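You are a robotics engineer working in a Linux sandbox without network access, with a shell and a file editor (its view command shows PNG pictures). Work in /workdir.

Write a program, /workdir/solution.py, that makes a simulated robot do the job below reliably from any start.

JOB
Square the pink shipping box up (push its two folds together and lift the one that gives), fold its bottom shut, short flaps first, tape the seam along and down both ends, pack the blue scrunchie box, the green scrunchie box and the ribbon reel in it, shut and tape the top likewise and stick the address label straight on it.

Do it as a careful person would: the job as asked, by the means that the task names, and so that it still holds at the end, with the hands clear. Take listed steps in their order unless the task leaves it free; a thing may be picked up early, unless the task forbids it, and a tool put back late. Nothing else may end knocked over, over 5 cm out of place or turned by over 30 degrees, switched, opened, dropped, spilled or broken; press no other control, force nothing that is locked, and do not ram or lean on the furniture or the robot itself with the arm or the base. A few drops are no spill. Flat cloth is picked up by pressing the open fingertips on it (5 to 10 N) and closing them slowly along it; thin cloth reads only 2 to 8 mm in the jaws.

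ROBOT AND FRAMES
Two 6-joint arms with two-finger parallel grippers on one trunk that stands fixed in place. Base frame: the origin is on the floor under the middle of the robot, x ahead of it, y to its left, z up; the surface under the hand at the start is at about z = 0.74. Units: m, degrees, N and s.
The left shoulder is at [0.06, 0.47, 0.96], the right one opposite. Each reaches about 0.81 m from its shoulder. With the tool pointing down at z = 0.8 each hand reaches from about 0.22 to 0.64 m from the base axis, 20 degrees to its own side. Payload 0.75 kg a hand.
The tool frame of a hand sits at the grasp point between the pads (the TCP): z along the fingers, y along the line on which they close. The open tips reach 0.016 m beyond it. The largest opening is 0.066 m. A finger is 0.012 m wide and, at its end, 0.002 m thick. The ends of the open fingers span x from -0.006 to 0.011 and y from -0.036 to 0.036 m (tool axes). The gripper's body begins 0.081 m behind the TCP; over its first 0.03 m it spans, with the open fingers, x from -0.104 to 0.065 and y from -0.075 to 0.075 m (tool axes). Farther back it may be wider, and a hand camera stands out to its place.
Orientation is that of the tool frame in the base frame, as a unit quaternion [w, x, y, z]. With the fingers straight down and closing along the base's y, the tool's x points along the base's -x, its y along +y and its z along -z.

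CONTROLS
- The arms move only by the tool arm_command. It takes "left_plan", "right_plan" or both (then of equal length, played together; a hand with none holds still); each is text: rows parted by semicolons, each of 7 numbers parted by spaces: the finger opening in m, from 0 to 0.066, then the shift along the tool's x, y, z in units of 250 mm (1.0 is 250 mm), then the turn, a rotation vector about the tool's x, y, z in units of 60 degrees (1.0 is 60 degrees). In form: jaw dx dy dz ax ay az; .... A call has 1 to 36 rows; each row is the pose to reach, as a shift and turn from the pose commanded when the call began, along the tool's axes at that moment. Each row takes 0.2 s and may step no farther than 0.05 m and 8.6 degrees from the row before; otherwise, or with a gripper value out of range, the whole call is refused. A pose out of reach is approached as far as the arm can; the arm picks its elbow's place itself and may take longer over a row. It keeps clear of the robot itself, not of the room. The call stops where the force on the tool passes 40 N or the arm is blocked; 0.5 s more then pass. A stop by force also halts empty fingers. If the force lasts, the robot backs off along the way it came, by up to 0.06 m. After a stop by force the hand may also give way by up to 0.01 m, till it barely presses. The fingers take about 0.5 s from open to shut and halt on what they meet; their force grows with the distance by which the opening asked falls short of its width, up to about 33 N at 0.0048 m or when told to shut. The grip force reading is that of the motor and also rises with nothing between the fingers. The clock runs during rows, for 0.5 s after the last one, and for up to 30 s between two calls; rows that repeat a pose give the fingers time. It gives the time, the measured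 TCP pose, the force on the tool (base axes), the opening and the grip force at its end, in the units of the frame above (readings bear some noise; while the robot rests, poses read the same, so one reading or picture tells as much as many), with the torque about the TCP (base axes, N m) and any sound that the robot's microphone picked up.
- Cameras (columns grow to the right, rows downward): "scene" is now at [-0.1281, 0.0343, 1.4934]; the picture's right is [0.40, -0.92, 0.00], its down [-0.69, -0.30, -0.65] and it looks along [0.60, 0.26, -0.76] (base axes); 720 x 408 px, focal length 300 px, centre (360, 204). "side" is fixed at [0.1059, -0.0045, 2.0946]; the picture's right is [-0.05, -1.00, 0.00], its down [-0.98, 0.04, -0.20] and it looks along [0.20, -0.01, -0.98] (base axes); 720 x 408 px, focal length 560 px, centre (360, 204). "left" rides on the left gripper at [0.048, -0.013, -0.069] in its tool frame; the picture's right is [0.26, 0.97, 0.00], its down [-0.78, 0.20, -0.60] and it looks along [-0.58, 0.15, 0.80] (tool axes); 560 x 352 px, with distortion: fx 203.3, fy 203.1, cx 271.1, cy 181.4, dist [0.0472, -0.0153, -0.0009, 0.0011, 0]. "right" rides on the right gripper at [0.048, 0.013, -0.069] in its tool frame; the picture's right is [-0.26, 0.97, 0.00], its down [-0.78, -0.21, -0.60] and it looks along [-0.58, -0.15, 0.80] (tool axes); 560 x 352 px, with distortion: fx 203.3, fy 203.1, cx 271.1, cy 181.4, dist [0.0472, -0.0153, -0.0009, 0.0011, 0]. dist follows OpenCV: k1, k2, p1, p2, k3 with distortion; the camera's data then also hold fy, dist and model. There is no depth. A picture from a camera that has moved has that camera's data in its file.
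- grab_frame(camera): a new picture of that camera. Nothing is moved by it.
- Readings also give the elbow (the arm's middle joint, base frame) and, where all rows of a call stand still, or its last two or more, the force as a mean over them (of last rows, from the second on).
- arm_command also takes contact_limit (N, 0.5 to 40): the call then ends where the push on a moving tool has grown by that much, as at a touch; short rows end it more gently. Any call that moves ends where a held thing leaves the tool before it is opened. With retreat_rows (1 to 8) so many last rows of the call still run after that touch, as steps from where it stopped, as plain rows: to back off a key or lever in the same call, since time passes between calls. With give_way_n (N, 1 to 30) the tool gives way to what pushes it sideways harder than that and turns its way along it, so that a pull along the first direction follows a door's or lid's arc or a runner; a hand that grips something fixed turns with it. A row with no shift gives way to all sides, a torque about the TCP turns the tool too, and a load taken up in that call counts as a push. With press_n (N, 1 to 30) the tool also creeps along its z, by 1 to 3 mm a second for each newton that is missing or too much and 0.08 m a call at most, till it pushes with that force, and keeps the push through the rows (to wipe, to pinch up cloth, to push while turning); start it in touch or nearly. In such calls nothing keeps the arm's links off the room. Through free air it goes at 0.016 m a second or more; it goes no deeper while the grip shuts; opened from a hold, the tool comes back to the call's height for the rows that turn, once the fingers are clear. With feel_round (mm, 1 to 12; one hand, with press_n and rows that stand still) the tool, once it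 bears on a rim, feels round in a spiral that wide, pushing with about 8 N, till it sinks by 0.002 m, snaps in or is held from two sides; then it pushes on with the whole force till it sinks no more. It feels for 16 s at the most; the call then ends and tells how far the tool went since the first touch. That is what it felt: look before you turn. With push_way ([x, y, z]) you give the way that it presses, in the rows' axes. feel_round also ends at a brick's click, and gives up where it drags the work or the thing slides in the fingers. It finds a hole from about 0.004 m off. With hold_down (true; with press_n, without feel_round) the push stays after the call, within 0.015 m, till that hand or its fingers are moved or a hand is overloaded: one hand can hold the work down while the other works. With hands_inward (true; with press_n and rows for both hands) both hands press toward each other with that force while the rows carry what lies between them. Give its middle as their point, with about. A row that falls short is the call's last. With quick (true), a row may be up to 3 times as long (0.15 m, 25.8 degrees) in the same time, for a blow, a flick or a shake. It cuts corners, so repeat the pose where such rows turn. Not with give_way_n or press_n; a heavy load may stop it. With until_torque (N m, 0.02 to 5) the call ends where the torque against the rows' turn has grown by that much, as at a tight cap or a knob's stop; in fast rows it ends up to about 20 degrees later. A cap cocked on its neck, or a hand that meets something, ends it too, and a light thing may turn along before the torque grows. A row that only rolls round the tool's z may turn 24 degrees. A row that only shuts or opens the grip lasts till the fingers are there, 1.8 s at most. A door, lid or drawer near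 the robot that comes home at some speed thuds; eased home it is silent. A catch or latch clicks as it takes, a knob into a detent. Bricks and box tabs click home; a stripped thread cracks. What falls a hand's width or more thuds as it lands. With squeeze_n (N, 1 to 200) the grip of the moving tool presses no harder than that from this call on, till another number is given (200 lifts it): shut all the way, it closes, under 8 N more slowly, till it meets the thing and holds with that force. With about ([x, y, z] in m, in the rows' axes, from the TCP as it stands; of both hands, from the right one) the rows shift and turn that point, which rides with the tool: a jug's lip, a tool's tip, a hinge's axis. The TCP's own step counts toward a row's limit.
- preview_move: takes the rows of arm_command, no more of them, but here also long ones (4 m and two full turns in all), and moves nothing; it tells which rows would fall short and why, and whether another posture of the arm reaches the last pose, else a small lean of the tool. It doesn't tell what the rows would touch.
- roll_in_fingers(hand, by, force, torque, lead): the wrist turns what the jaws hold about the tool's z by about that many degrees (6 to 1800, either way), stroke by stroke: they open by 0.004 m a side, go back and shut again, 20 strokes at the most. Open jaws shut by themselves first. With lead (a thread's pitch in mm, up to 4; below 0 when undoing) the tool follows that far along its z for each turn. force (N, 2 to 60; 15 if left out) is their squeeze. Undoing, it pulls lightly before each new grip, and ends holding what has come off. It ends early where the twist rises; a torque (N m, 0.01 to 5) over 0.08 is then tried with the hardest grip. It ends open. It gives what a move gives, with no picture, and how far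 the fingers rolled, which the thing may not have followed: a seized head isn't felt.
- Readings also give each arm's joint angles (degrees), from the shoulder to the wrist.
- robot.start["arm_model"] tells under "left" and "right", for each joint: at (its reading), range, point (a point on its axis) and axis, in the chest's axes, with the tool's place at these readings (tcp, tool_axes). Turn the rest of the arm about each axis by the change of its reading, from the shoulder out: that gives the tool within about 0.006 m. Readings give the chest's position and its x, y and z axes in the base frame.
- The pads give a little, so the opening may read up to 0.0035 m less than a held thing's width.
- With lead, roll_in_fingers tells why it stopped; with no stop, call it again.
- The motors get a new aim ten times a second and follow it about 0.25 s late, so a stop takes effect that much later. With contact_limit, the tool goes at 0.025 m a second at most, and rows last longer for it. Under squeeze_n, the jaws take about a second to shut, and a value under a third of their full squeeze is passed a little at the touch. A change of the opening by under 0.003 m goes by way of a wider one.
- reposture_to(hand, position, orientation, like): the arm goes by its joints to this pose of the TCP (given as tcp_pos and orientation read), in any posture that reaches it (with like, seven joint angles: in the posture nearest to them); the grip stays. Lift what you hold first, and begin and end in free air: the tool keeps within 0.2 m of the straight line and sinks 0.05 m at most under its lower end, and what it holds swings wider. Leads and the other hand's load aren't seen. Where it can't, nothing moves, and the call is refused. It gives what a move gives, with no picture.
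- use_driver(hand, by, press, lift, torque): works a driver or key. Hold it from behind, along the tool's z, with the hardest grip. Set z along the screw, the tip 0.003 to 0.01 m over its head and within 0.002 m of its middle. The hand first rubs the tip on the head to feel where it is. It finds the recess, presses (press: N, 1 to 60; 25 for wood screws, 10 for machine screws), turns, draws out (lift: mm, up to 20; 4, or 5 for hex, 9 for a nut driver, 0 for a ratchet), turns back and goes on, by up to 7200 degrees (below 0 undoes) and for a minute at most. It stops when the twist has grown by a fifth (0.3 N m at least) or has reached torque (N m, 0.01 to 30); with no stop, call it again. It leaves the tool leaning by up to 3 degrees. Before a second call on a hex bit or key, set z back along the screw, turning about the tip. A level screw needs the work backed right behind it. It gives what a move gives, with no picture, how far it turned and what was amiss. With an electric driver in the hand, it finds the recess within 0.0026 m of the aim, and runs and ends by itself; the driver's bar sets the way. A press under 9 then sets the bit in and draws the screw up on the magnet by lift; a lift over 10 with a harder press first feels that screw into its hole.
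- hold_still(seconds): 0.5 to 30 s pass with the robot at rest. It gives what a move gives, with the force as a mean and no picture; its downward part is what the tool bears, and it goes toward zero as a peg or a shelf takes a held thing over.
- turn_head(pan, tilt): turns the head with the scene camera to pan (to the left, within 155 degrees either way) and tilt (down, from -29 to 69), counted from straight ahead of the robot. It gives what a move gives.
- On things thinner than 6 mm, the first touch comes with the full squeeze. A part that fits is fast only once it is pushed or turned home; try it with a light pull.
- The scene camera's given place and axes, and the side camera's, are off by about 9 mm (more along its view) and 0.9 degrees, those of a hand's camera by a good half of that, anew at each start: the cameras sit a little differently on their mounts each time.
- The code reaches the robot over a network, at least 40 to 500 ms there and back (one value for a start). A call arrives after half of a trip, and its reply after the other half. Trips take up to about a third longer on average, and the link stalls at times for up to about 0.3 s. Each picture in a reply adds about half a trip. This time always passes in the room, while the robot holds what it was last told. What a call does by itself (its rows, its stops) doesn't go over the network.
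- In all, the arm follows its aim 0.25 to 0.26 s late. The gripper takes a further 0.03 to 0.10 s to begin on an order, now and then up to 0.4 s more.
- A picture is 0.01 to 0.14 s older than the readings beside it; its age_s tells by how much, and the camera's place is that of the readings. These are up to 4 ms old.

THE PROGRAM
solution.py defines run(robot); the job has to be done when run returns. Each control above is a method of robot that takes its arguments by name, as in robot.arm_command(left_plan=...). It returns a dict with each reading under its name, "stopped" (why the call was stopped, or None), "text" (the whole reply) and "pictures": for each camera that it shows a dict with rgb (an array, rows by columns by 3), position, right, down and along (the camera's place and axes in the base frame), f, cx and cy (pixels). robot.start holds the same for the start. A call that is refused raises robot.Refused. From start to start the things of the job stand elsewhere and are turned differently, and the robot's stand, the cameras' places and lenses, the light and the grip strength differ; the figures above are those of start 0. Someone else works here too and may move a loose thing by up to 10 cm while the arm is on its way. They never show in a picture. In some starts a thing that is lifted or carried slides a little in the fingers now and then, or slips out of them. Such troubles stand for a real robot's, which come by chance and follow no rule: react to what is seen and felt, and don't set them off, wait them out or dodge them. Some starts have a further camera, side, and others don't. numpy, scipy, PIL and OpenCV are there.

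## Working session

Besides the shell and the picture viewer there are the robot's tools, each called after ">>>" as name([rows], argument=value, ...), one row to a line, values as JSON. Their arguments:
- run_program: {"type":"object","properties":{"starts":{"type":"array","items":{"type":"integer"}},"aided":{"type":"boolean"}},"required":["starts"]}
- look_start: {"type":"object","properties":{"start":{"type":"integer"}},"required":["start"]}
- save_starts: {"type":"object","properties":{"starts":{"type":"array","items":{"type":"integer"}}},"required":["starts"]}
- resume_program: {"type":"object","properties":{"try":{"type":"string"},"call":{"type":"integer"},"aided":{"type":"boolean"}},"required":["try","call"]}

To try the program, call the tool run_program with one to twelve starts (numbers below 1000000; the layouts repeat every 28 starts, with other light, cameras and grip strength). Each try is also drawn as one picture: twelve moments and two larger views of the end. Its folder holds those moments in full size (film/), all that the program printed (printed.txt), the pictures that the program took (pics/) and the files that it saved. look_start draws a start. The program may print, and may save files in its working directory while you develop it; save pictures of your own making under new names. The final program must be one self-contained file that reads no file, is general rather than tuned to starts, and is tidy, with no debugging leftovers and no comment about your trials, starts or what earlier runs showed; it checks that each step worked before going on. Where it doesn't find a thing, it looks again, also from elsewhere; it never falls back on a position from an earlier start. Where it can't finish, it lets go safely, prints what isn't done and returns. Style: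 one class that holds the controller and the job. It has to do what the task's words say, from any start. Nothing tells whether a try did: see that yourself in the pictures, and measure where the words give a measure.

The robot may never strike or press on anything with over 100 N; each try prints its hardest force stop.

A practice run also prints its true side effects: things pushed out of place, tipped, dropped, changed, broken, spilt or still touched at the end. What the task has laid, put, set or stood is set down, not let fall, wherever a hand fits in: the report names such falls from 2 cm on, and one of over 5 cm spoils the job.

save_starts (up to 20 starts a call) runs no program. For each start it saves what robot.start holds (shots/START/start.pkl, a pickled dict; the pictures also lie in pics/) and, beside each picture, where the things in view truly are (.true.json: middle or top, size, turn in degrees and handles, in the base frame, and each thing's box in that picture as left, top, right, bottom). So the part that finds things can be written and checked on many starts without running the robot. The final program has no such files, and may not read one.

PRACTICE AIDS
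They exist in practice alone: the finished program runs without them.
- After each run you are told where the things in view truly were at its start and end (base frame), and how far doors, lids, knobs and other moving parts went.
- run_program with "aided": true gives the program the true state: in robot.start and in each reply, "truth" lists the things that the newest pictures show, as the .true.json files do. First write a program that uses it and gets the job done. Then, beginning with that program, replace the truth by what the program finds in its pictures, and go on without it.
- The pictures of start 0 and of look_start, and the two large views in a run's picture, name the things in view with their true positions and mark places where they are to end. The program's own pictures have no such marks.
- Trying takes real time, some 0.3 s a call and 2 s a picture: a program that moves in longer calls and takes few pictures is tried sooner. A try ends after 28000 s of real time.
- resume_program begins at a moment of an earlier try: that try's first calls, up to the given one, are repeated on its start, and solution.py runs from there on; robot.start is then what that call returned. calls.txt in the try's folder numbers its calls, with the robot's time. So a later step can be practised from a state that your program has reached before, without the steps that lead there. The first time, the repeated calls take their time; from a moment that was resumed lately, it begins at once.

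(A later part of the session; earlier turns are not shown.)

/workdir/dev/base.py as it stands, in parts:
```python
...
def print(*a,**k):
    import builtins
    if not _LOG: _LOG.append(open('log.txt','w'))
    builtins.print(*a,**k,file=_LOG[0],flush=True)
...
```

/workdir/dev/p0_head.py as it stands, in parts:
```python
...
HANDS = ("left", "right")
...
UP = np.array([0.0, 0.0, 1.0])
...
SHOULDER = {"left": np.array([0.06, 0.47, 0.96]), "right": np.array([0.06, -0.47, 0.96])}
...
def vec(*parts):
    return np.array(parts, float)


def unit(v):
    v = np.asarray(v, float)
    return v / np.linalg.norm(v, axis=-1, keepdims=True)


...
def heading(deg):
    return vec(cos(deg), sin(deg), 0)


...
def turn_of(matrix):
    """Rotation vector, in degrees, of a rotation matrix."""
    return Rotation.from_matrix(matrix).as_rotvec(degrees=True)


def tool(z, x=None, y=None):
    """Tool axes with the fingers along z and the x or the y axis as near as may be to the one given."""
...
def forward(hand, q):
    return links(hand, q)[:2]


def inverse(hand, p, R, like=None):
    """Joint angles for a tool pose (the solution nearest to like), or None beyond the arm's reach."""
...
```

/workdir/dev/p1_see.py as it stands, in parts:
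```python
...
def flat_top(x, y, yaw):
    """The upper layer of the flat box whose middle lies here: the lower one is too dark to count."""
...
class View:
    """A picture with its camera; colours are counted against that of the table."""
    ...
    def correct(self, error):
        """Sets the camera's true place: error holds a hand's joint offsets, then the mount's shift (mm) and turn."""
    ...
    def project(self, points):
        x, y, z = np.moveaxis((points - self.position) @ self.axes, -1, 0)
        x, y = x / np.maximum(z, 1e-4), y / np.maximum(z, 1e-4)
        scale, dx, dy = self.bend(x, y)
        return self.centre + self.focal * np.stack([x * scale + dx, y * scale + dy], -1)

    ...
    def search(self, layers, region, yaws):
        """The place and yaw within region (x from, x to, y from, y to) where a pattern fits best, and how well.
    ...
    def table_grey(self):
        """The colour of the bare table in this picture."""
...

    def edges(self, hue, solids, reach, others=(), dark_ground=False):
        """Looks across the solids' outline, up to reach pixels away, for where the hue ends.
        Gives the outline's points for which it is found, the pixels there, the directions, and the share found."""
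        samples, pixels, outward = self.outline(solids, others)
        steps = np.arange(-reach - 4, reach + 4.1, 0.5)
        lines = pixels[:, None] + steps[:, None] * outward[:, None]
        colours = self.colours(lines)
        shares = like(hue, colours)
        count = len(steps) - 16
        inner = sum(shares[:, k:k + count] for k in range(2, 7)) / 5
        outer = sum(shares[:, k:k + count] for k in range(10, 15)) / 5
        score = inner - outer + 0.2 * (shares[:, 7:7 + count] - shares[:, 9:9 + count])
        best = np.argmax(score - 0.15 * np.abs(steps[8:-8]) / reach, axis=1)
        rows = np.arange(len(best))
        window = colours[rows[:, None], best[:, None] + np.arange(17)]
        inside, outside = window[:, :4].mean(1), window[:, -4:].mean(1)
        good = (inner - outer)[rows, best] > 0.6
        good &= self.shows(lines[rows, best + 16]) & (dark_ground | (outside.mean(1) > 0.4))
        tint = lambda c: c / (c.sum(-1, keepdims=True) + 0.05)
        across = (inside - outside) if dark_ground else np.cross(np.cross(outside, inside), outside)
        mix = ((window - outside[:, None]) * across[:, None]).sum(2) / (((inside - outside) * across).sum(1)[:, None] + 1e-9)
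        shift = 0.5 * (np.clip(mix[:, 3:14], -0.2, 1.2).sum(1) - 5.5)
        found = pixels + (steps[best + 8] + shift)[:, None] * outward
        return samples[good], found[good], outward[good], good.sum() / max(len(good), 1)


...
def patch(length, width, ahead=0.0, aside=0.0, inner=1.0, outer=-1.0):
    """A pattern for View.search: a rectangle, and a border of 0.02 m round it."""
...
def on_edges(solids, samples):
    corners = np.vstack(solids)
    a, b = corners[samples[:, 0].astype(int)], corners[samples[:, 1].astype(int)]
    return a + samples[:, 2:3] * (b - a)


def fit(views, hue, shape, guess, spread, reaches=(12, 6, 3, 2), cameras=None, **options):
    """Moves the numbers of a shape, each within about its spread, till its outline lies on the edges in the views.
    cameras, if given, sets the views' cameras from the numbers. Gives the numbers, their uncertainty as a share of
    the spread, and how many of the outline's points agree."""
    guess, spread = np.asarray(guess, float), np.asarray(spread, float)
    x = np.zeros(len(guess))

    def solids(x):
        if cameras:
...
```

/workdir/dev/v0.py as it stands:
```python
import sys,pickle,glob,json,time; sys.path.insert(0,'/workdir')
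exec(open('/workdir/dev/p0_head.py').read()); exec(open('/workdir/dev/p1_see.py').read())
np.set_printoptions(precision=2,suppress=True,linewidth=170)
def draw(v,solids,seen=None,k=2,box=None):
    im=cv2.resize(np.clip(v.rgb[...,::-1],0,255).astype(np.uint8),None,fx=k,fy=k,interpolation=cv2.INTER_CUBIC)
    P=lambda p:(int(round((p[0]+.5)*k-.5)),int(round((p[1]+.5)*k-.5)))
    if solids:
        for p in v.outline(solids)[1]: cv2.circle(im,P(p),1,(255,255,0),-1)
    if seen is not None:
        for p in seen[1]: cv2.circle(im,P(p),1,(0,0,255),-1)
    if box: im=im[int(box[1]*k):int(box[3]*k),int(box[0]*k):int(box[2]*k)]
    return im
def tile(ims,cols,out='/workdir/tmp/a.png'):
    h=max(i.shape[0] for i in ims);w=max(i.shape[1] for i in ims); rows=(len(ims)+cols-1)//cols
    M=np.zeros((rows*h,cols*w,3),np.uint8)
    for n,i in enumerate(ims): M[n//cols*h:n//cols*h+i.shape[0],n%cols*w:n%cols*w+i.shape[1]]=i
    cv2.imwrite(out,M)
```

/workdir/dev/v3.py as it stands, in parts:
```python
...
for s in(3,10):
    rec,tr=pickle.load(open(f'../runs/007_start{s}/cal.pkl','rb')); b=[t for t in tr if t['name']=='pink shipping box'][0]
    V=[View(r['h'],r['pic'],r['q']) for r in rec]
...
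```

View /workdir/tmp/a.png

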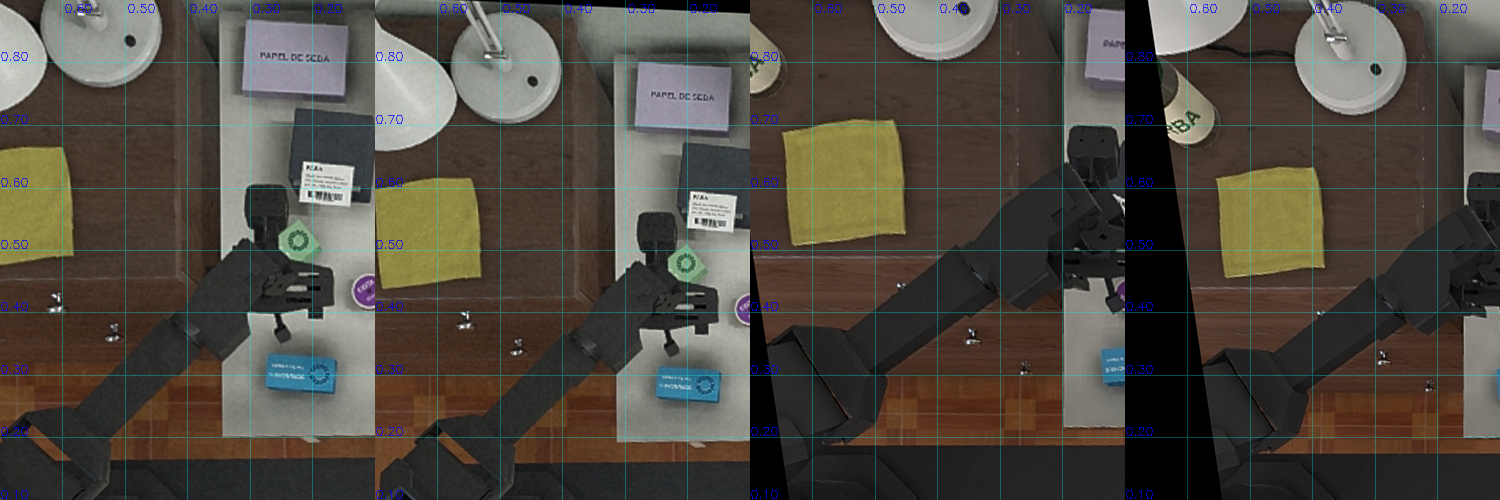

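>>> run_program(starts=[20], aided=true)

```text
start 20: the program ran to its end; ended at 137 s after 50 calls; force stops 0; side effects: none; picture: runs/062_start20/film.png
truly, at the start (base frame, m): pink shipping box middle [0.353, -0.116, 0.742], turned -65.0 degrees; scrunchie box middle [0.513, 0.283, 0.757], turned 178.0 degrees; pink shipping box inside top [0.315, -0.134, 0.818], turned -65.0 degrees; scrunchie box middle [0.328, 0.097, 0.757], turned 159.0 degrees; ribbon reel middle [0.3, 0.257, 0.753], turned -58.0 degrees; address label middle [0.489, 0.17, 0.816], turned -93.0 degrees; pink shipping box left bottom flap middle [0.265, -0.123, 0.748], turned to 0.0 degrees (shut 90.0, open 0.0); label feeder middle [0.542, 0.167, 0.777], turned -93.0 degrees; pink shipping box left wall middle [0.34, -0.089, 0.748], turned to 2.0 degrees (shut 90.0, open 0.0); pink shipping box front bottom flap middle [0.275, -0.152, 0.742], turned to 0.0 degrees (shut 90.0, open 0.0); pink shipping box left top flap middle [0.415, -0.054, 0.748], turned to 0.0 degrees (shut 90.0, open 0.0); pink shipping box front top flap middle [0.431, -0.079, 0.742], turned to 0.0 degrees (shut 90.0, open 0.0); pink shipping box back bottom flap middle [0.338, -0.288, 0.751], turned to 0.0 degrees (shut 90.0, open 0.0); pink shipping box back wall middle [0.416, -0.252, 0.751], turned to 178.0 degrees (shut 90.0, open 0.0); pink shipping box back top flap middle [0.495, -0.215, 0.751], turned to 0.0 degrees (shut 90.0, open 0.0)
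truly, at the end (base frame, m): pink shipping box middle [0.353, -0.116, 0.742], turned -65.0 degrees; scrunchie box middle [0.513, 0.283, 0.757], turned 178.0 degrees; pink shipping box inside top [0.315, -0.134, 0.818], turned -65.0 degrees; scrunchie box middle [0.328, 0.097, 0.757], turned 159.0 degrees; ribbon reel middle [0.3, 0.257, 0.753], turned -58.0 degrees; address label middle [0.489, 0.17, 0.816], turned -93.0 degrees; red tape gun middle [0.398, -0.442, 0.769], turned 15.0 degrees; pink shipping box back bottom flap middle [0.338, -0.288, 0.751], turned to 0.0 degrees (shut 90.0, open 0.0); pink shipping box back wall middle [0.416, -0.252, 0.751], turned to 178.0 degrees (shut 90.0, open 0.0); yellow rag middle [0.493, 0.608, 0.863], its own corners [[0.404, 0.68, 0.863], [0.422, 0.523, 0.863], [0.578, 0.538, 0.866], [0.561, 0.694, 0.863]], 100% lying open; small gear middle [0.317, -0.672, 0.762], turned -90.0 degrees; pink shipping box front bottom flap middle [0.275, -0.152, 0.742], turned to 0.0 degrees (shut 90.0, open 0.0); bridge pillar middle [0.392, -0.672, 0.756], turned -90.0 degrees; thrust collar middle [0.237, -0.692, 0.745], turned -90.0 degrees; pink shipping box left bottom flap middle [0.265, -0.123, 0.748], turned to 0.0 degrees (shut 90.0, open 0.0); pink shipping box back top flap middle [0.495, -0.215, 0.751], turned to 0.0 degrees (shut 90.0, open 0.0)
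truly, parts that move: pink shipping box left bottom flap turns from 90 (shut) to 0 (open) degrees: 0 at the start, 0 to 0 on the way, 0 at the end; pink shipping box left wall turns from 90 (shut) to 0 (open) degrees: 2 at the start, 2 to 2 on the way, 2 at the end; pink shipping box front bottom flap turns from 90 (shut) to 0 (open) degrees: 0 at the start, 0 to 0 on the way, 0 at the end; pink shipping box left top flap turns from 90 (shut) to 0 (open) degrees: 0 at the start, 0 to 0 on the way, 0 at the end; pink shipping box front top flap turns from 90 (shut) to 0 (open) degrees: 0 at the start, 0 to 0 on the way, 0 at the end; pink shipping box back bottom flap turns from 90 (shut) to 0 (open) degrees: 0 at the start, 0 to 0 on the way, 0 at the end; pink shipping box back wall turns from 90 (shut) to 0 (open) degrees: 178 at the start, 178 to 178 on the way, 178 at the end; pink shipping box back top flap turns from 90 (shut) to 0 (open) degrees: 0 at the start, 0 to 0 on the way, 0 at the end
```

```bash
cd /workdir/dev; cut -c1-150 ../runs/062_start20/log.txt | head -30; cat >> v0.py <<'E'
def load(run,pat='*'):
    V=[]
    for f in sorted(glob.glob('/workdir/runs/%s/view_%s.pkl'%(run,pat))):
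        d=pickle.load(open(f,'rb')); v=View(d['name'],d['pic'],d['joints']); v.correct(d['error']); v.grey=d['grey']; v.d=d; v.n=int(f.split('view_')[1][:3]); V.append(v)
    return V
def named(tr,n): return [t for t in tr if t['name']==n]
E
cat > v6.py <<'E'
from v0 import *
SP=np.r_[1.2,.7,.7,3,1.3,1.3,4,4,9,.5,.5,.5]
def tcp(x,h):
    o=[]
    for p in((.35,.0,.76),(.35,-.2,.76),(.45,-.1,.8),(.36,-.1,.95),(.35,.2,.76),(.42,-.45,.76)):
        q=inverse(h,vec(*p),tool(-UP-0.4*unit((SHOULDER[h]-p)*(1,1,0)),x=vec(-1,0,0)))
        if q is not None: o.append(forward(h,q+x)[0])
    return np.array(o)*1e3
for run in sys.argv[1:]:
    A=load(run); b=A[0].d['known']['pink shipping box']; c=vec(*b['centre'])+.075*heading(b['yaw'])
    for h in HANDS:
        g=np.median(np.vstack([v.table_grey() for v in A if v.name==h]),0)
        for v in A:
            if v.name==h: v.grey=g
    def cal(V,sp=(.012,.012,1.5),g=None):
        def cams(x):
            for v in V: v.correct(x[3:15] if v.name=='left' else x[15:27] if v.name=='right' else x[27:33])
        return fit(V,pink,lambda x:flat_top(*x[:3]),np.r_[g if g is not None else guess,np.zeros(30)],np.r_[sp,SP,SP,6,6,10,.6,.6,.6],(30,20,12,6,3,2),cams)
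    v=A[0]; guess=v.search([(pink,0.75,patch(0.36,0.246))],(0.25,0.6,-0.48,0.1),range(-135,-44,5))[0]; guess=fit([v],pink,lambda x:flat_top(*x),guess,(.01,.01,4),(6,3,2))[0]
    t=time.time(); x,sd,n=cal(A[:-1]); print(run,'t%.1f'%(time.time()-t),n,'box err',1e3*(x[:2]-c[:2]),x[2]-b['yaw'],'scene',x[27:])
    S=flat_top(*x[:3]); print('  share',np.array([v.edges(pink,S,2)[3] for v in A]),[len(v.edges(pink,S,2)[0]) for v in A])
    for h,o in zip(HANDS,(3,15)): print('  ',h,x[o:o+12],'sd',(sd[o:o+6]*SP[:6]))
    x0=cal(A[:-1],(.0003,.0003,.3),np.r_[c[:2],b['yaw']])[0]
    for nm,y in(('all',x),('even',cal(A[:1]+A[1:-1:2])[0]),('odd',cal(A[:1]+A[2:-1:2])[0])):
        print('  ',nm,'box',1e3*(y[:2]-c[:2]),*[(tcp(y[o:o+6],h)-tcp(x0[o:o+6],h)).mean(0) for h,o in zip(HANDS,(3,15))])
cal(A[:-1]); tile([draw(v,S,v.edges(pink,S,2),0.66) for v in A[1:-1]],5)
E
python3 v6.py 062_start20
```

```text
[  0.38688913  -0.18819224 -64.53747273]
left [61 45 60 8 45 -149] [0.356 -0.104 0.881] [0.1 -2.1 2.9] t18
left [31 49 48 49 78 -139] [0.491 0.042 0.946] [-2.1 -2.3 1.0] t22
left [43 13 109 61 31 -136] [0.362 0.063 0.946] [0.0 0.5 -0.9] t26
left [77 10 106 -48 29 -57] [0.245 -0.008 0.971] [-1.5 1.1 -0.6] t31
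left [30 30 91 66 59 -11] [0.422 0.077 0.926] [-1.6 -0.2 1.0] t40
left [51 60 33 28 66 -10] [0.409 -0.099 0.880] [0.8 1.0 1.7] t44
left [56 10 103 27 28 63] [0.309 0.017 0.981] [-0.3 1.5 -1.9] t49
left [32 51 42 50 81 126] [0.487 0.028 0.962] [-0.8 0.1 1.2] t53
left [71 34 48 -8 72 129] [0.286 -0.089 1.033] [-0.4 0.5 0.7] t57
left [42 12 120 94 29 147] [0.352 0.077 0.926] [-0.3 -0.2 -0.1] t64
right [57 30 81 -19 82 -148] [0.356 -0.134 0.895] [0.1 0.1 0.2] t82
right [-18 5 116 43 79 -124] [0.387 -0.433 0.955] [-1.1 0.1 1.0] t88
right [39 -30 127 -1 56 -109] [0.288 -0.289 1.033] [-0.3 -0.8 -1.5] t92
right [11 33 53 26 111 12] [0.490 -0.304 1.026] [-0.3 -0.1 0.2] t100
right [20 7 121 35 45 25] [0.383 -0.266 0.888] [-0.9 0.4 1.1] t105
right [-29 25 115 52 88 35] [0.387 -0.474 0.897] [1.0 -0.5 1.3] t109
right [73 -5 125 -38 56 94] [0.250 -0.188 0.945] [-1.6 0.4 -0.4] t115
right [55 53 44 -19 109 143] [0.387 -0.105 0.885] [0.3 0.7 0.5] t120
right [28 8 81 12 87 148] [0.408 -0.241 1.061] [-1.0 0.4 0.4] t124
right [-15 -11 129 46 70 150] [0.352 -0.405 0.981] [0.1 -0.2 1.4] t128
== checkpoint a call 50
062_start20 t2.1 2203 box err [ 0.01 -4.88] -0.6285656109852766 scene [ -3.34  -0.18 -18.1    0.15   0.29   0.43]
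  share [0.85 0.53 0.58 0.6  0.71 0.78 0.57 0.8  0.79 0.77 0.76 0.44 0.95 0.99 0.83 0.61 0.81 0.72 0.62 0.79 0.93 0.83] [102, 118, 76, 77, 84, 92, 106, 102, 129, 136, 90, 93, 122, 119, 136, 137, 140, 128, 113, 117, 107, 100]
   left [ 1.12  0.15  0.11 -1.92 -2.07  0.2  -8.79  0.13 12.45  0.46 -0.01  0.04] sd [0.02 0.06 0.06 0.03 0.02 0.47]
   right [-0.64 -0.01  0.16 -0.89  0.65  1.52  1.86 -0.96  1.43 -0.59 -0.38  0.24] sd [0.06 0.07 0.06 0.01 0.03 0.47]
   all box [ 0.01 -4.88] [ 0.18 -0.91  1.74] [ 1.71 -2.87 -1.73]
   even box [ 1.38 -4.32] [ 1.31 -0.76  1.63] [ 2.74 -2.43 -2.16]
   odd box [ 0.43 -5.91] [-0.2  -0.26  3.29] [ 2.49 -3.58 -2.58]
```

View /workdir/tmp/a.png

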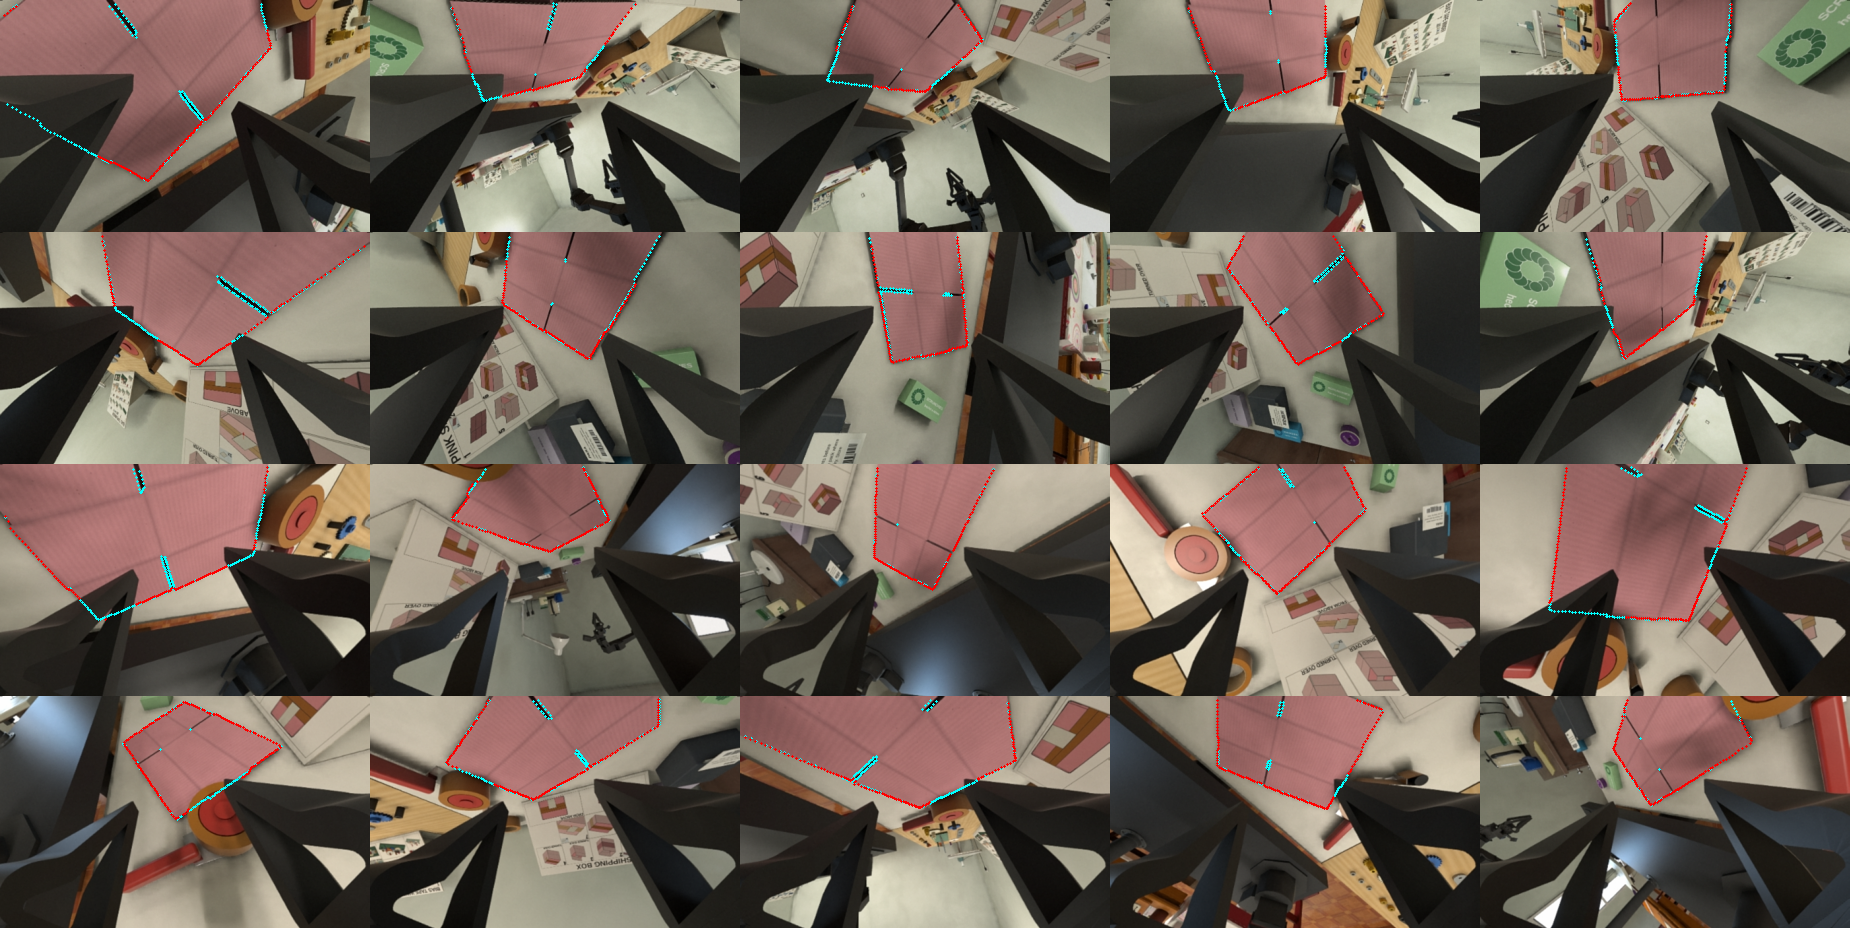

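```bash
cd /workdir/dev; python3 - <<'E'
s=open('p1_see.py').read()
a=s.index("def fit(views")
s=s[:a]+'''def fit(terms, guess, spread, reaches=(12, 6, 3, 2), cameras=None, others=()):
    """Moves some numbers, each within about its spread, till outlines lie on the edges in pictures.
    Each term is a view, a hue and a function that makes solids of the numbers; cameras, if given, sets the views'
    cameras from them. Gives the numbers, their uncertainty, and for each term the share of its outline that agrees."""
    guess, spread = np.asarray(guess, float), np.asarray(spread, float)
    x = np.zeros(len(guess))

    def solids(x):
        if cameras:
            cameras(guess + x * spread)
        made = {shape: shape(guess + x * spread) for shape in {term[2] for term in terms}}
        return [made[term[2]] for term in terms]

    def misses(x):
        return [((term[0].project(on_edges(shape, samples)) - found) * outward).sum(1)
                for term, shape, (samples, found, outward, _) in zip(terms, solids(x), seen)]

    for reach in reaches:
        seen = [view.edges(hue, shape, reach, others) for (view, hue, _), shape in zip(terms, solids(x))]
        for step in range(4):
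            miss = np.concatenate(misses(x))
            if step % 2 == 0:
                slope = np.column_stack([(np.concatenate(misses(x + 1e-3 * d)) - miss) / 1e-3 for d in np.eye(len(x))])
            weight = 0.25 / (max(0.6, reach / (2 + step))**2 + miss**2)
            normal = slope.T @ (slope * weight[:, None]) + np.eye(len(x))
            x = x - np.linalg.solve(normal, slope.T @ (weight * miss) + x)
    agree = np.array([(np.abs(miss) < 1.3).sum() / max(edges[3], 8) for miss, edges in zip(misses(x), seen)])
    return guess + x * spread, spread * np.sqrt(np.diag(np.linalg.inv(normal))), agree


'''
s=s.replace("def edges(self, hue, solids, reach, others=(), dark_ground=False):","def edges(self, hue, solids, reach, others=()):")
s=s.replace("the directions, and the share found.","the directions, and how many were tried.")
s=s.replace("(dark_ground | (outside.mean(1) > 0.4))","((hue is white) | (outside.mean(1) > 0.4))")
s=s.replace("        tint = lambda c: c / (c.sum(-1, keepdims=True) + 0.05)\n","")
s=s.replace("(inside - outside) if dark_ground else","inside - outside if hue in (white, dark) else")
s=s.replace("good.sum() / max(len(good), 1)","len(good)")
open('p1_see.py','w').write(s)
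E
cat > v7.py <<'E'
from v0 import *
SP=np.r_[1.2,.7,.7,3,1.3,1.3,4,4,9,.5,.5,.5]
def fingers(p,R,g):
    xa,xb,t,a,b,c,y0,L=g; L=0.028
    return [p+np.array([(x,sd*(y0+y),0.016-d) for d in(0,L) for x in(xa-a*d,xb+b*d) for y in(0,t+c*d)])@R.T for sd in(-1,1)]
sets=[]
for s in(3,10):
    rec,tr=pickle.load(open(f'../runs/007_start{s}/cal.pkl','rb')); sets.append(([View(r['h'],r['pic'],r['q']) for r in rec],named(tr,'pink shipping box')[0]))
A=load('062_start20'); sets.append((A[1:-1],A[0].d['known']['pink shipping box']))
g0=vec(-.002,.009,.0015,.21,.23,.33,.033,0)
for V,b in sets:
    c=vec(*b['centre'])+.075*heading(b['yaw'])
    for h in HANDS:
        g=np.median(np.vstack([v.table_grey() for v in V if v.name==h]),0)
        for v in V:
            if v.name==h: v.grey=g
    E=lambda x,v:x[3:15] if v.name=='left' else x[15:27]
    def cams(x):
        for v in V: v.correct(E(x,v))
    flat=lambda x:flat_top(*x[:3])
    T=[(v,pink,flat) for v in V]; F=[(v,dark,lambda x,v=v:fingers(*forward(v.name,v.joints+E(x,v)[:6]),x[27:])) for v in V]
    G=np.r_[c[:2],b['yaw'],np.zeros(24),g0]
    for nm,terms,gs in(('box',T,1e-6*np.ones(8)),('fixed',T+F,1e-6*np.ones(8)),('free',T+F,vec(.003,.003,.001,.05,.05,.05,.001,1e-6))):
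        x,sd,ag=fit(terms,G,np.r_[.012,.012,1.5,SP,SP,gs],(30,20,12,6,3,2),cams)
        print(nm,'box',1e3*(x[:2]-c[:2]),'%.2f'%(x[2]-b['yaw']),'agree %.2f %.2f'%(ag[:len(V)].mean(),ag[len(V):].mean() if nm!='box' else 0),x[27:]*(1e3,1e3,1e3,1,1,1,1e3,0) if nm=='free' else '')
        print('    ',x[3:15],x[15:27])
tile([draw(v,f(x),v.edges(dark,f(x),2),3,(120,80,430,260)) for v,_,f in(F[2],F[6],F[12],F[17])],2)
E
python3 v7.py
```

```text
box box [-2.24 -0.69] -0.10 agree 0.67 0.00 
     [-0.73 -0.59  0.7   1.69 -0.21  0.39 -3.08  0.76 12.2   0.5   0.01 -0.08] [-1.37 -0.38  0.21  2.5   1.17  0.16 -5.08  2.46  3.7   0.25 -0.3  -0.14]
fixed box [-3.56 -1.03] -0.16 agree 0.66 0.25 
     [-0.61 -0.52  0.67  1.68 -0.17  0.47 -3.16  0.71 11.54  0.5   0.03 -0.07] [-1.28 -0.21  0.15  2.5   1.22 -0.29 -4.79  2.59  2.29  0.2  -0.35  0.47]
free box [-2.93 -0.91] -0.18 agree 0.66 0.27 [-0.63  8.79  1.94  0.2   0.24  0.34 32.18  0.  ]
     [-0.67 -0.56  0.68  1.68 -0.19  0.33 -3.46  0.61 11.84  0.49  0.07 -0.15] [-1.33 -0.32  0.2   2.5   1.18 -0.27 -5.13  1.97  2.99  0.12 -0.29  0.36]
box box [-3.82 -5.65] 0.04 agree 0.67 0.00 
     [ 0.74 -0.27  0.32 -0.42 -1.31 -1.39 -3.57 -0.22 19.34  0.23  0.39  0.17] [ 1.19 -0.01  0.43 -5.36  0.67 -0.72  7.47 -0.1   2.63  0.36  0.42 -0.13]
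fixed box [-5.06 -3.26] 0.32 agree 0.67 0.31 
     [ 0.73 -0.06  0.22 -0.43 -1.19 -1.01 -1.75  1.14 16.57  0.42  0.13  0.37] [ 1.54 -0.03  0.43 -5.37  0.65 -1.22  7.93  1.24  3.13  0.47  0.33  0.44]
free box [-5.35 -3.01] 0.32 agree 0.67 0.35 [-2.31  7.75  1.61  0.2   0.25  0.35 32.96  0.  ]
     [ 0.74 -0.02  0.17 -0.42 -1.15 -0.9  -2.43  1.35 15.95  0.45  0.26  0.43] [ 1.6  -0.02  0.43 -5.37  0.66 -1.03  7.1   1.09  2.73  0.45  0.46  0.35]
box box [ 0.01 -4.84] -0.65 agree 0.69 0.00 
     [ 1.12  0.16  0.11 -1.92 -2.07  0.18 -8.8   0.12 12.41  0.46 -0.01  0.05] [-0.64 -0.02  0.16 -0.89  0.65  1.55  1.83 -1.    1.44 -0.6  -0.38  0.25]
fixed box [-1.71 -2.9 ] -0.49 agree 0.69 0.27 
     [ 1.18  0.49 -0.08 -1.9  -2.    0.31 -8.3  -1.35  8.99  0.29 -0.09 -0.08] [-0.3   0.    0.16 -0.88  0.66  1.97  2.14 -0.88  1.22 -0.56 -0.41 -0.03]
free box [-0.96 -3.17] -0.59 agree 0.69 0.30 [-0.93  8.82  1.57  0.18  0.24  0.34 32.13  0.  ]
     [ 1.14  0.38 -0.01 -1.91 -2.02 -0.14 -8.73 -1.3   9.92  0.32 -0.04 -0.4 ] [-0.39 -0.12  0.22 -0.87  0.62  1.9   1.57 -0.97  1.83 -0.58 -0.34  0.07]
```

View /workdir/tmp/a.png

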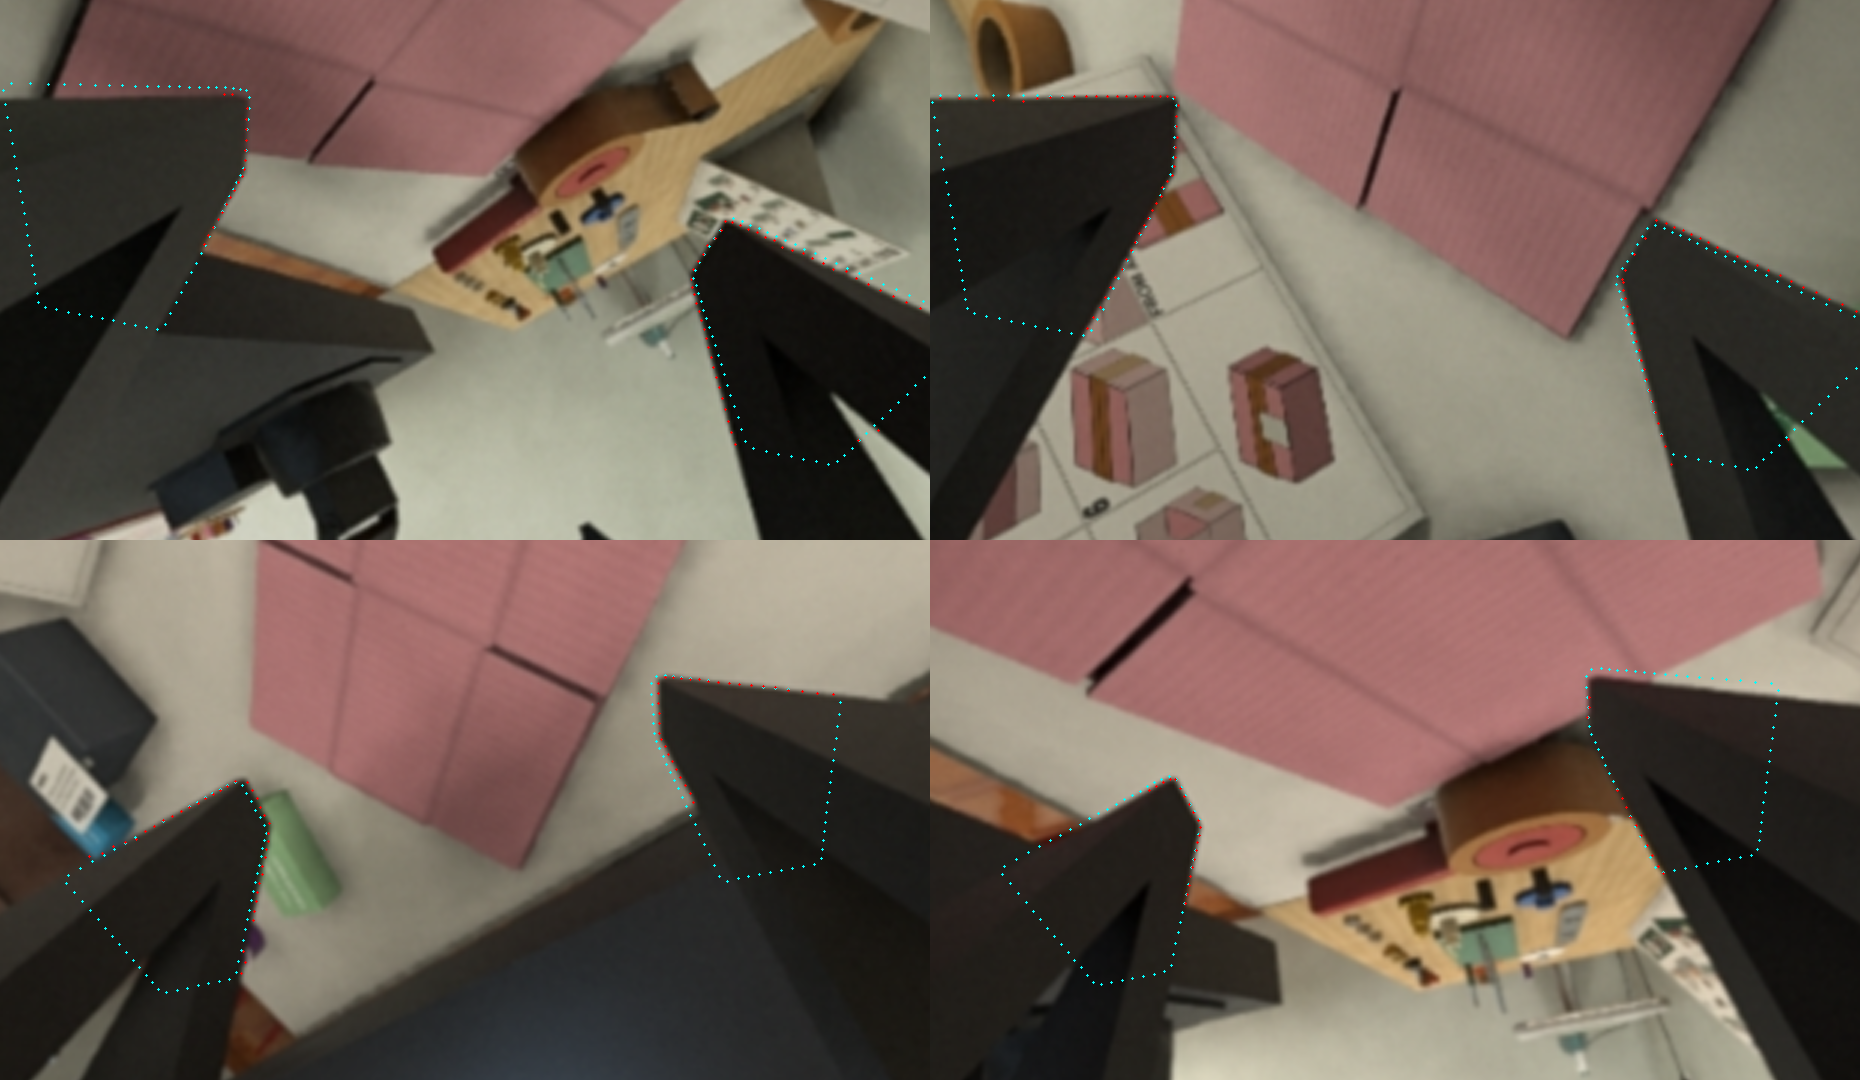

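```bash
cd /workdir/dev; cat > v8.py <<'E'
from v0 import *
A=load('062_start20')[1:-1]
for v in A:
    p,R=forward(v.name,v.joints); P,Rr=v.d['tools'][v.name]
    g=v.rgb.mean(2)
    def edge(col,r0,r1):
        x=g[r0:r1,col]; hi,lo=x[:3].mean(),x[-3:].mean(); return r0+np.clip((x-lo)/(hi-lo),0,1).sum() if hi-lo>30 else np.nan
    def edgex(row,c0,c1):
        x=g[row,c0:c1]; hi,lo=x[:3].mean(),x[-3:].mean(); return c0+np.clip((x-lo)/(hi-lo),0,1).sum() if abs(hi-lo)>30 else np.nan
    e=(edge(180,102,124),edgex(125,190,212),edge(360,150,175)) if v.name=='left' else (edge(400,118,142),edgex(138,330,350),edge(180,147,175))
    print(v.name[0],v.joints.round(),1e3*R.T@(v.given[0]-p),1e3*(P-p),turn_of(R.T@v.given[1]),np.array(e),R[2],v.d['pic']['age_s'])
E
python3 v8.py
```

```text
l [  61.   45.   59.    8.   45. -149.] [ 48.74 -11.92 -68.96] [0.01 0.4  0.5 ] [-31.21 -23.69  72.56] [113.36 201.9  154.8 ] [ 0.35  0.38 -0.85] 0.049
l [  31.   49.   48.   49.   78. -139.] [ 48.47 -12.79 -68.36] [-0.06  0.66 -0.01] [-31.19 -23.98  72.33] [111.5  201.97 154.69] [-0.47  0.58 -0.66] 0.039
l [  43.   13.  109.   61.   31. -135.] [ 46.98 -13.1  -68.68] [-0.7   0.47  0.31] [-31.22 -23.96  72.42] [111.78 201.89 154.88] [-0.47  0.58 -0.67] 0.02
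l [ 77.  10. 107. -48.  29. -57.] [ 47.65 -12.7  -68.49] [ 0.04  0.85 -0.17] [-31.09 -23.91  72.56] [112.26 201.61 155.04] [ 0.39  0.61 -0.68] 0.045
l [ 30.  30.  91.  66.  60. -11.] [ 47.71 -12.71 -68.99] [-0.08  0.69  0.63] [-31.15 -24.09  72.26] [   nan 202.   155.35] [ 0.1  -0.82 -0.56] 0.025
l [ 51.  59.  34.  28.  66. -10.] [ 47.05 -12.64 -68.8 ] [0.29 0.57 0.63] [-31.31 -24.01  72.32] [112.42 202.1  154.73] [-0.39 -0.41 -0.82] 0.026
l [ 56.  10. 104.  28.  28.  63.] [ 48.28 -12.58 -68.93] [-0.36  0.24  0.6 ] [-31.14 -24.07  72.29] [113.27 202.47    nan] [ 0.13 -0.67 -0.74] 0.032
l [ 32.  50.  42.  50.  81. 126.] [ 48.5  -12.48 -68.74] [-0.12  0.4   1.05] [-31.12 -23.93  72.43] [113.71 201.84 154.58] [ 0.65  0.41 -0.64] 0.035
l [ 71.  34.  48.  -8.  72. 129.] [ 48.07 -13.09 -68.47] [ 0.06  0.37 -0.1 ] [-31.19 -24.    72.27] [114.82 202.32 154.58] [ 0.16 -0.42 -0.89] 0.043
l [ 42.  13. 120.  94.  29. 147.] [ 47.45 -12.7  -68.95] [-0.41  0.71  0.51] [-31.19 -23.9   72.37] [112.97 201.42 154.84] [ 0.09  0.82 -0.56] 0.033
r [  57.   30.   81.  -19.   82. -148.] [ 47.19  13.86 -70.06] [-0.24 -0.72  0.23] [-25.78 -33.39 100.83] [131.14 339.82 169.5 ] [-0.03  0.37 -0.93] 0.052
r [ -18.    5.  116.   43.   80. -124.] [ 47.36  12.9  -70.34] [-0.33 -0.2   0.41] [-25.68 -33.42 100.8 ] [131.83 339.42 170.22] [-0.71  0.   -0.7 ] 0.029
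r [  39.  -30.  127.   -1.   56. -109.] [ 47.5   13.55 -70.02] [-0.58 -0.58 -0.11] [-25.8  -33.41 100.83] [131.67 339.85 169.62] [ 0.16 -0.42 -0.89] 0.051
r [ 11.  33.  53.  26. 111.  12.] [ 48.17  12.43 -70.26] [ 0.12 -0.17  0.39] [-25.73 -33.4  100.8 ] [131.54 339.83    nan] [ 0.35  0.37 -0.86] 0.049
r [ 20.   7. 121.  35.  45.  25.] [ 48.06  12.26 -70.3 ] [-0.26 -0.45 -0.  ] [-25.67 -33.44 100.77] [131.7  339.81 170.42] [ 0.16  0.42 -0.89] 0.038
r [-30.  25. 114.  52.  89.  35.] [ 48.8   12.58 -70.03] [-0.29  0.04  0.46] [-25.75 -33.41 100.76] [131.89 339.71 170.25] [ 0.91 -0.   -0.42] 0.054
r [ 74.  -5. 125. -38.  56.  94.] [ 47.18  12.11 -70.23] [ 0.16 -0.24  0.44] [-25.81 -33.39 100.76] [132.12 339.66 169.92] [-0.53  0.   -0.85] 0.023
r [ 55.  53.  44. -19. 109. 143.] [ 46.63  12.7  -70.7 ] [-0.24  0.24  0.84] [-25.62 -33.33 100.87] [131.96 338.45 170.26] [-0.53 -0.   -0.85] 0.053
r [ 28.   8.  81.  12.  87. 148.] [ 47.21  12.38 -70.39] [-0.56 -0.42  0.31] [-25.76 -33.38 100.75] [131.87 339.04    nan] [ 0.17 -0.14 -0.98] 0.046
r [-14. -11. 129.  46.  70. 150.] [ 46.84  12.82 -70.34] [-0.71 -0.13  0.04] [-25.54 -33.45 100.86] [131.71 339.87 162.59] [ 0.13 -0.67 -0.73] 0.04
```

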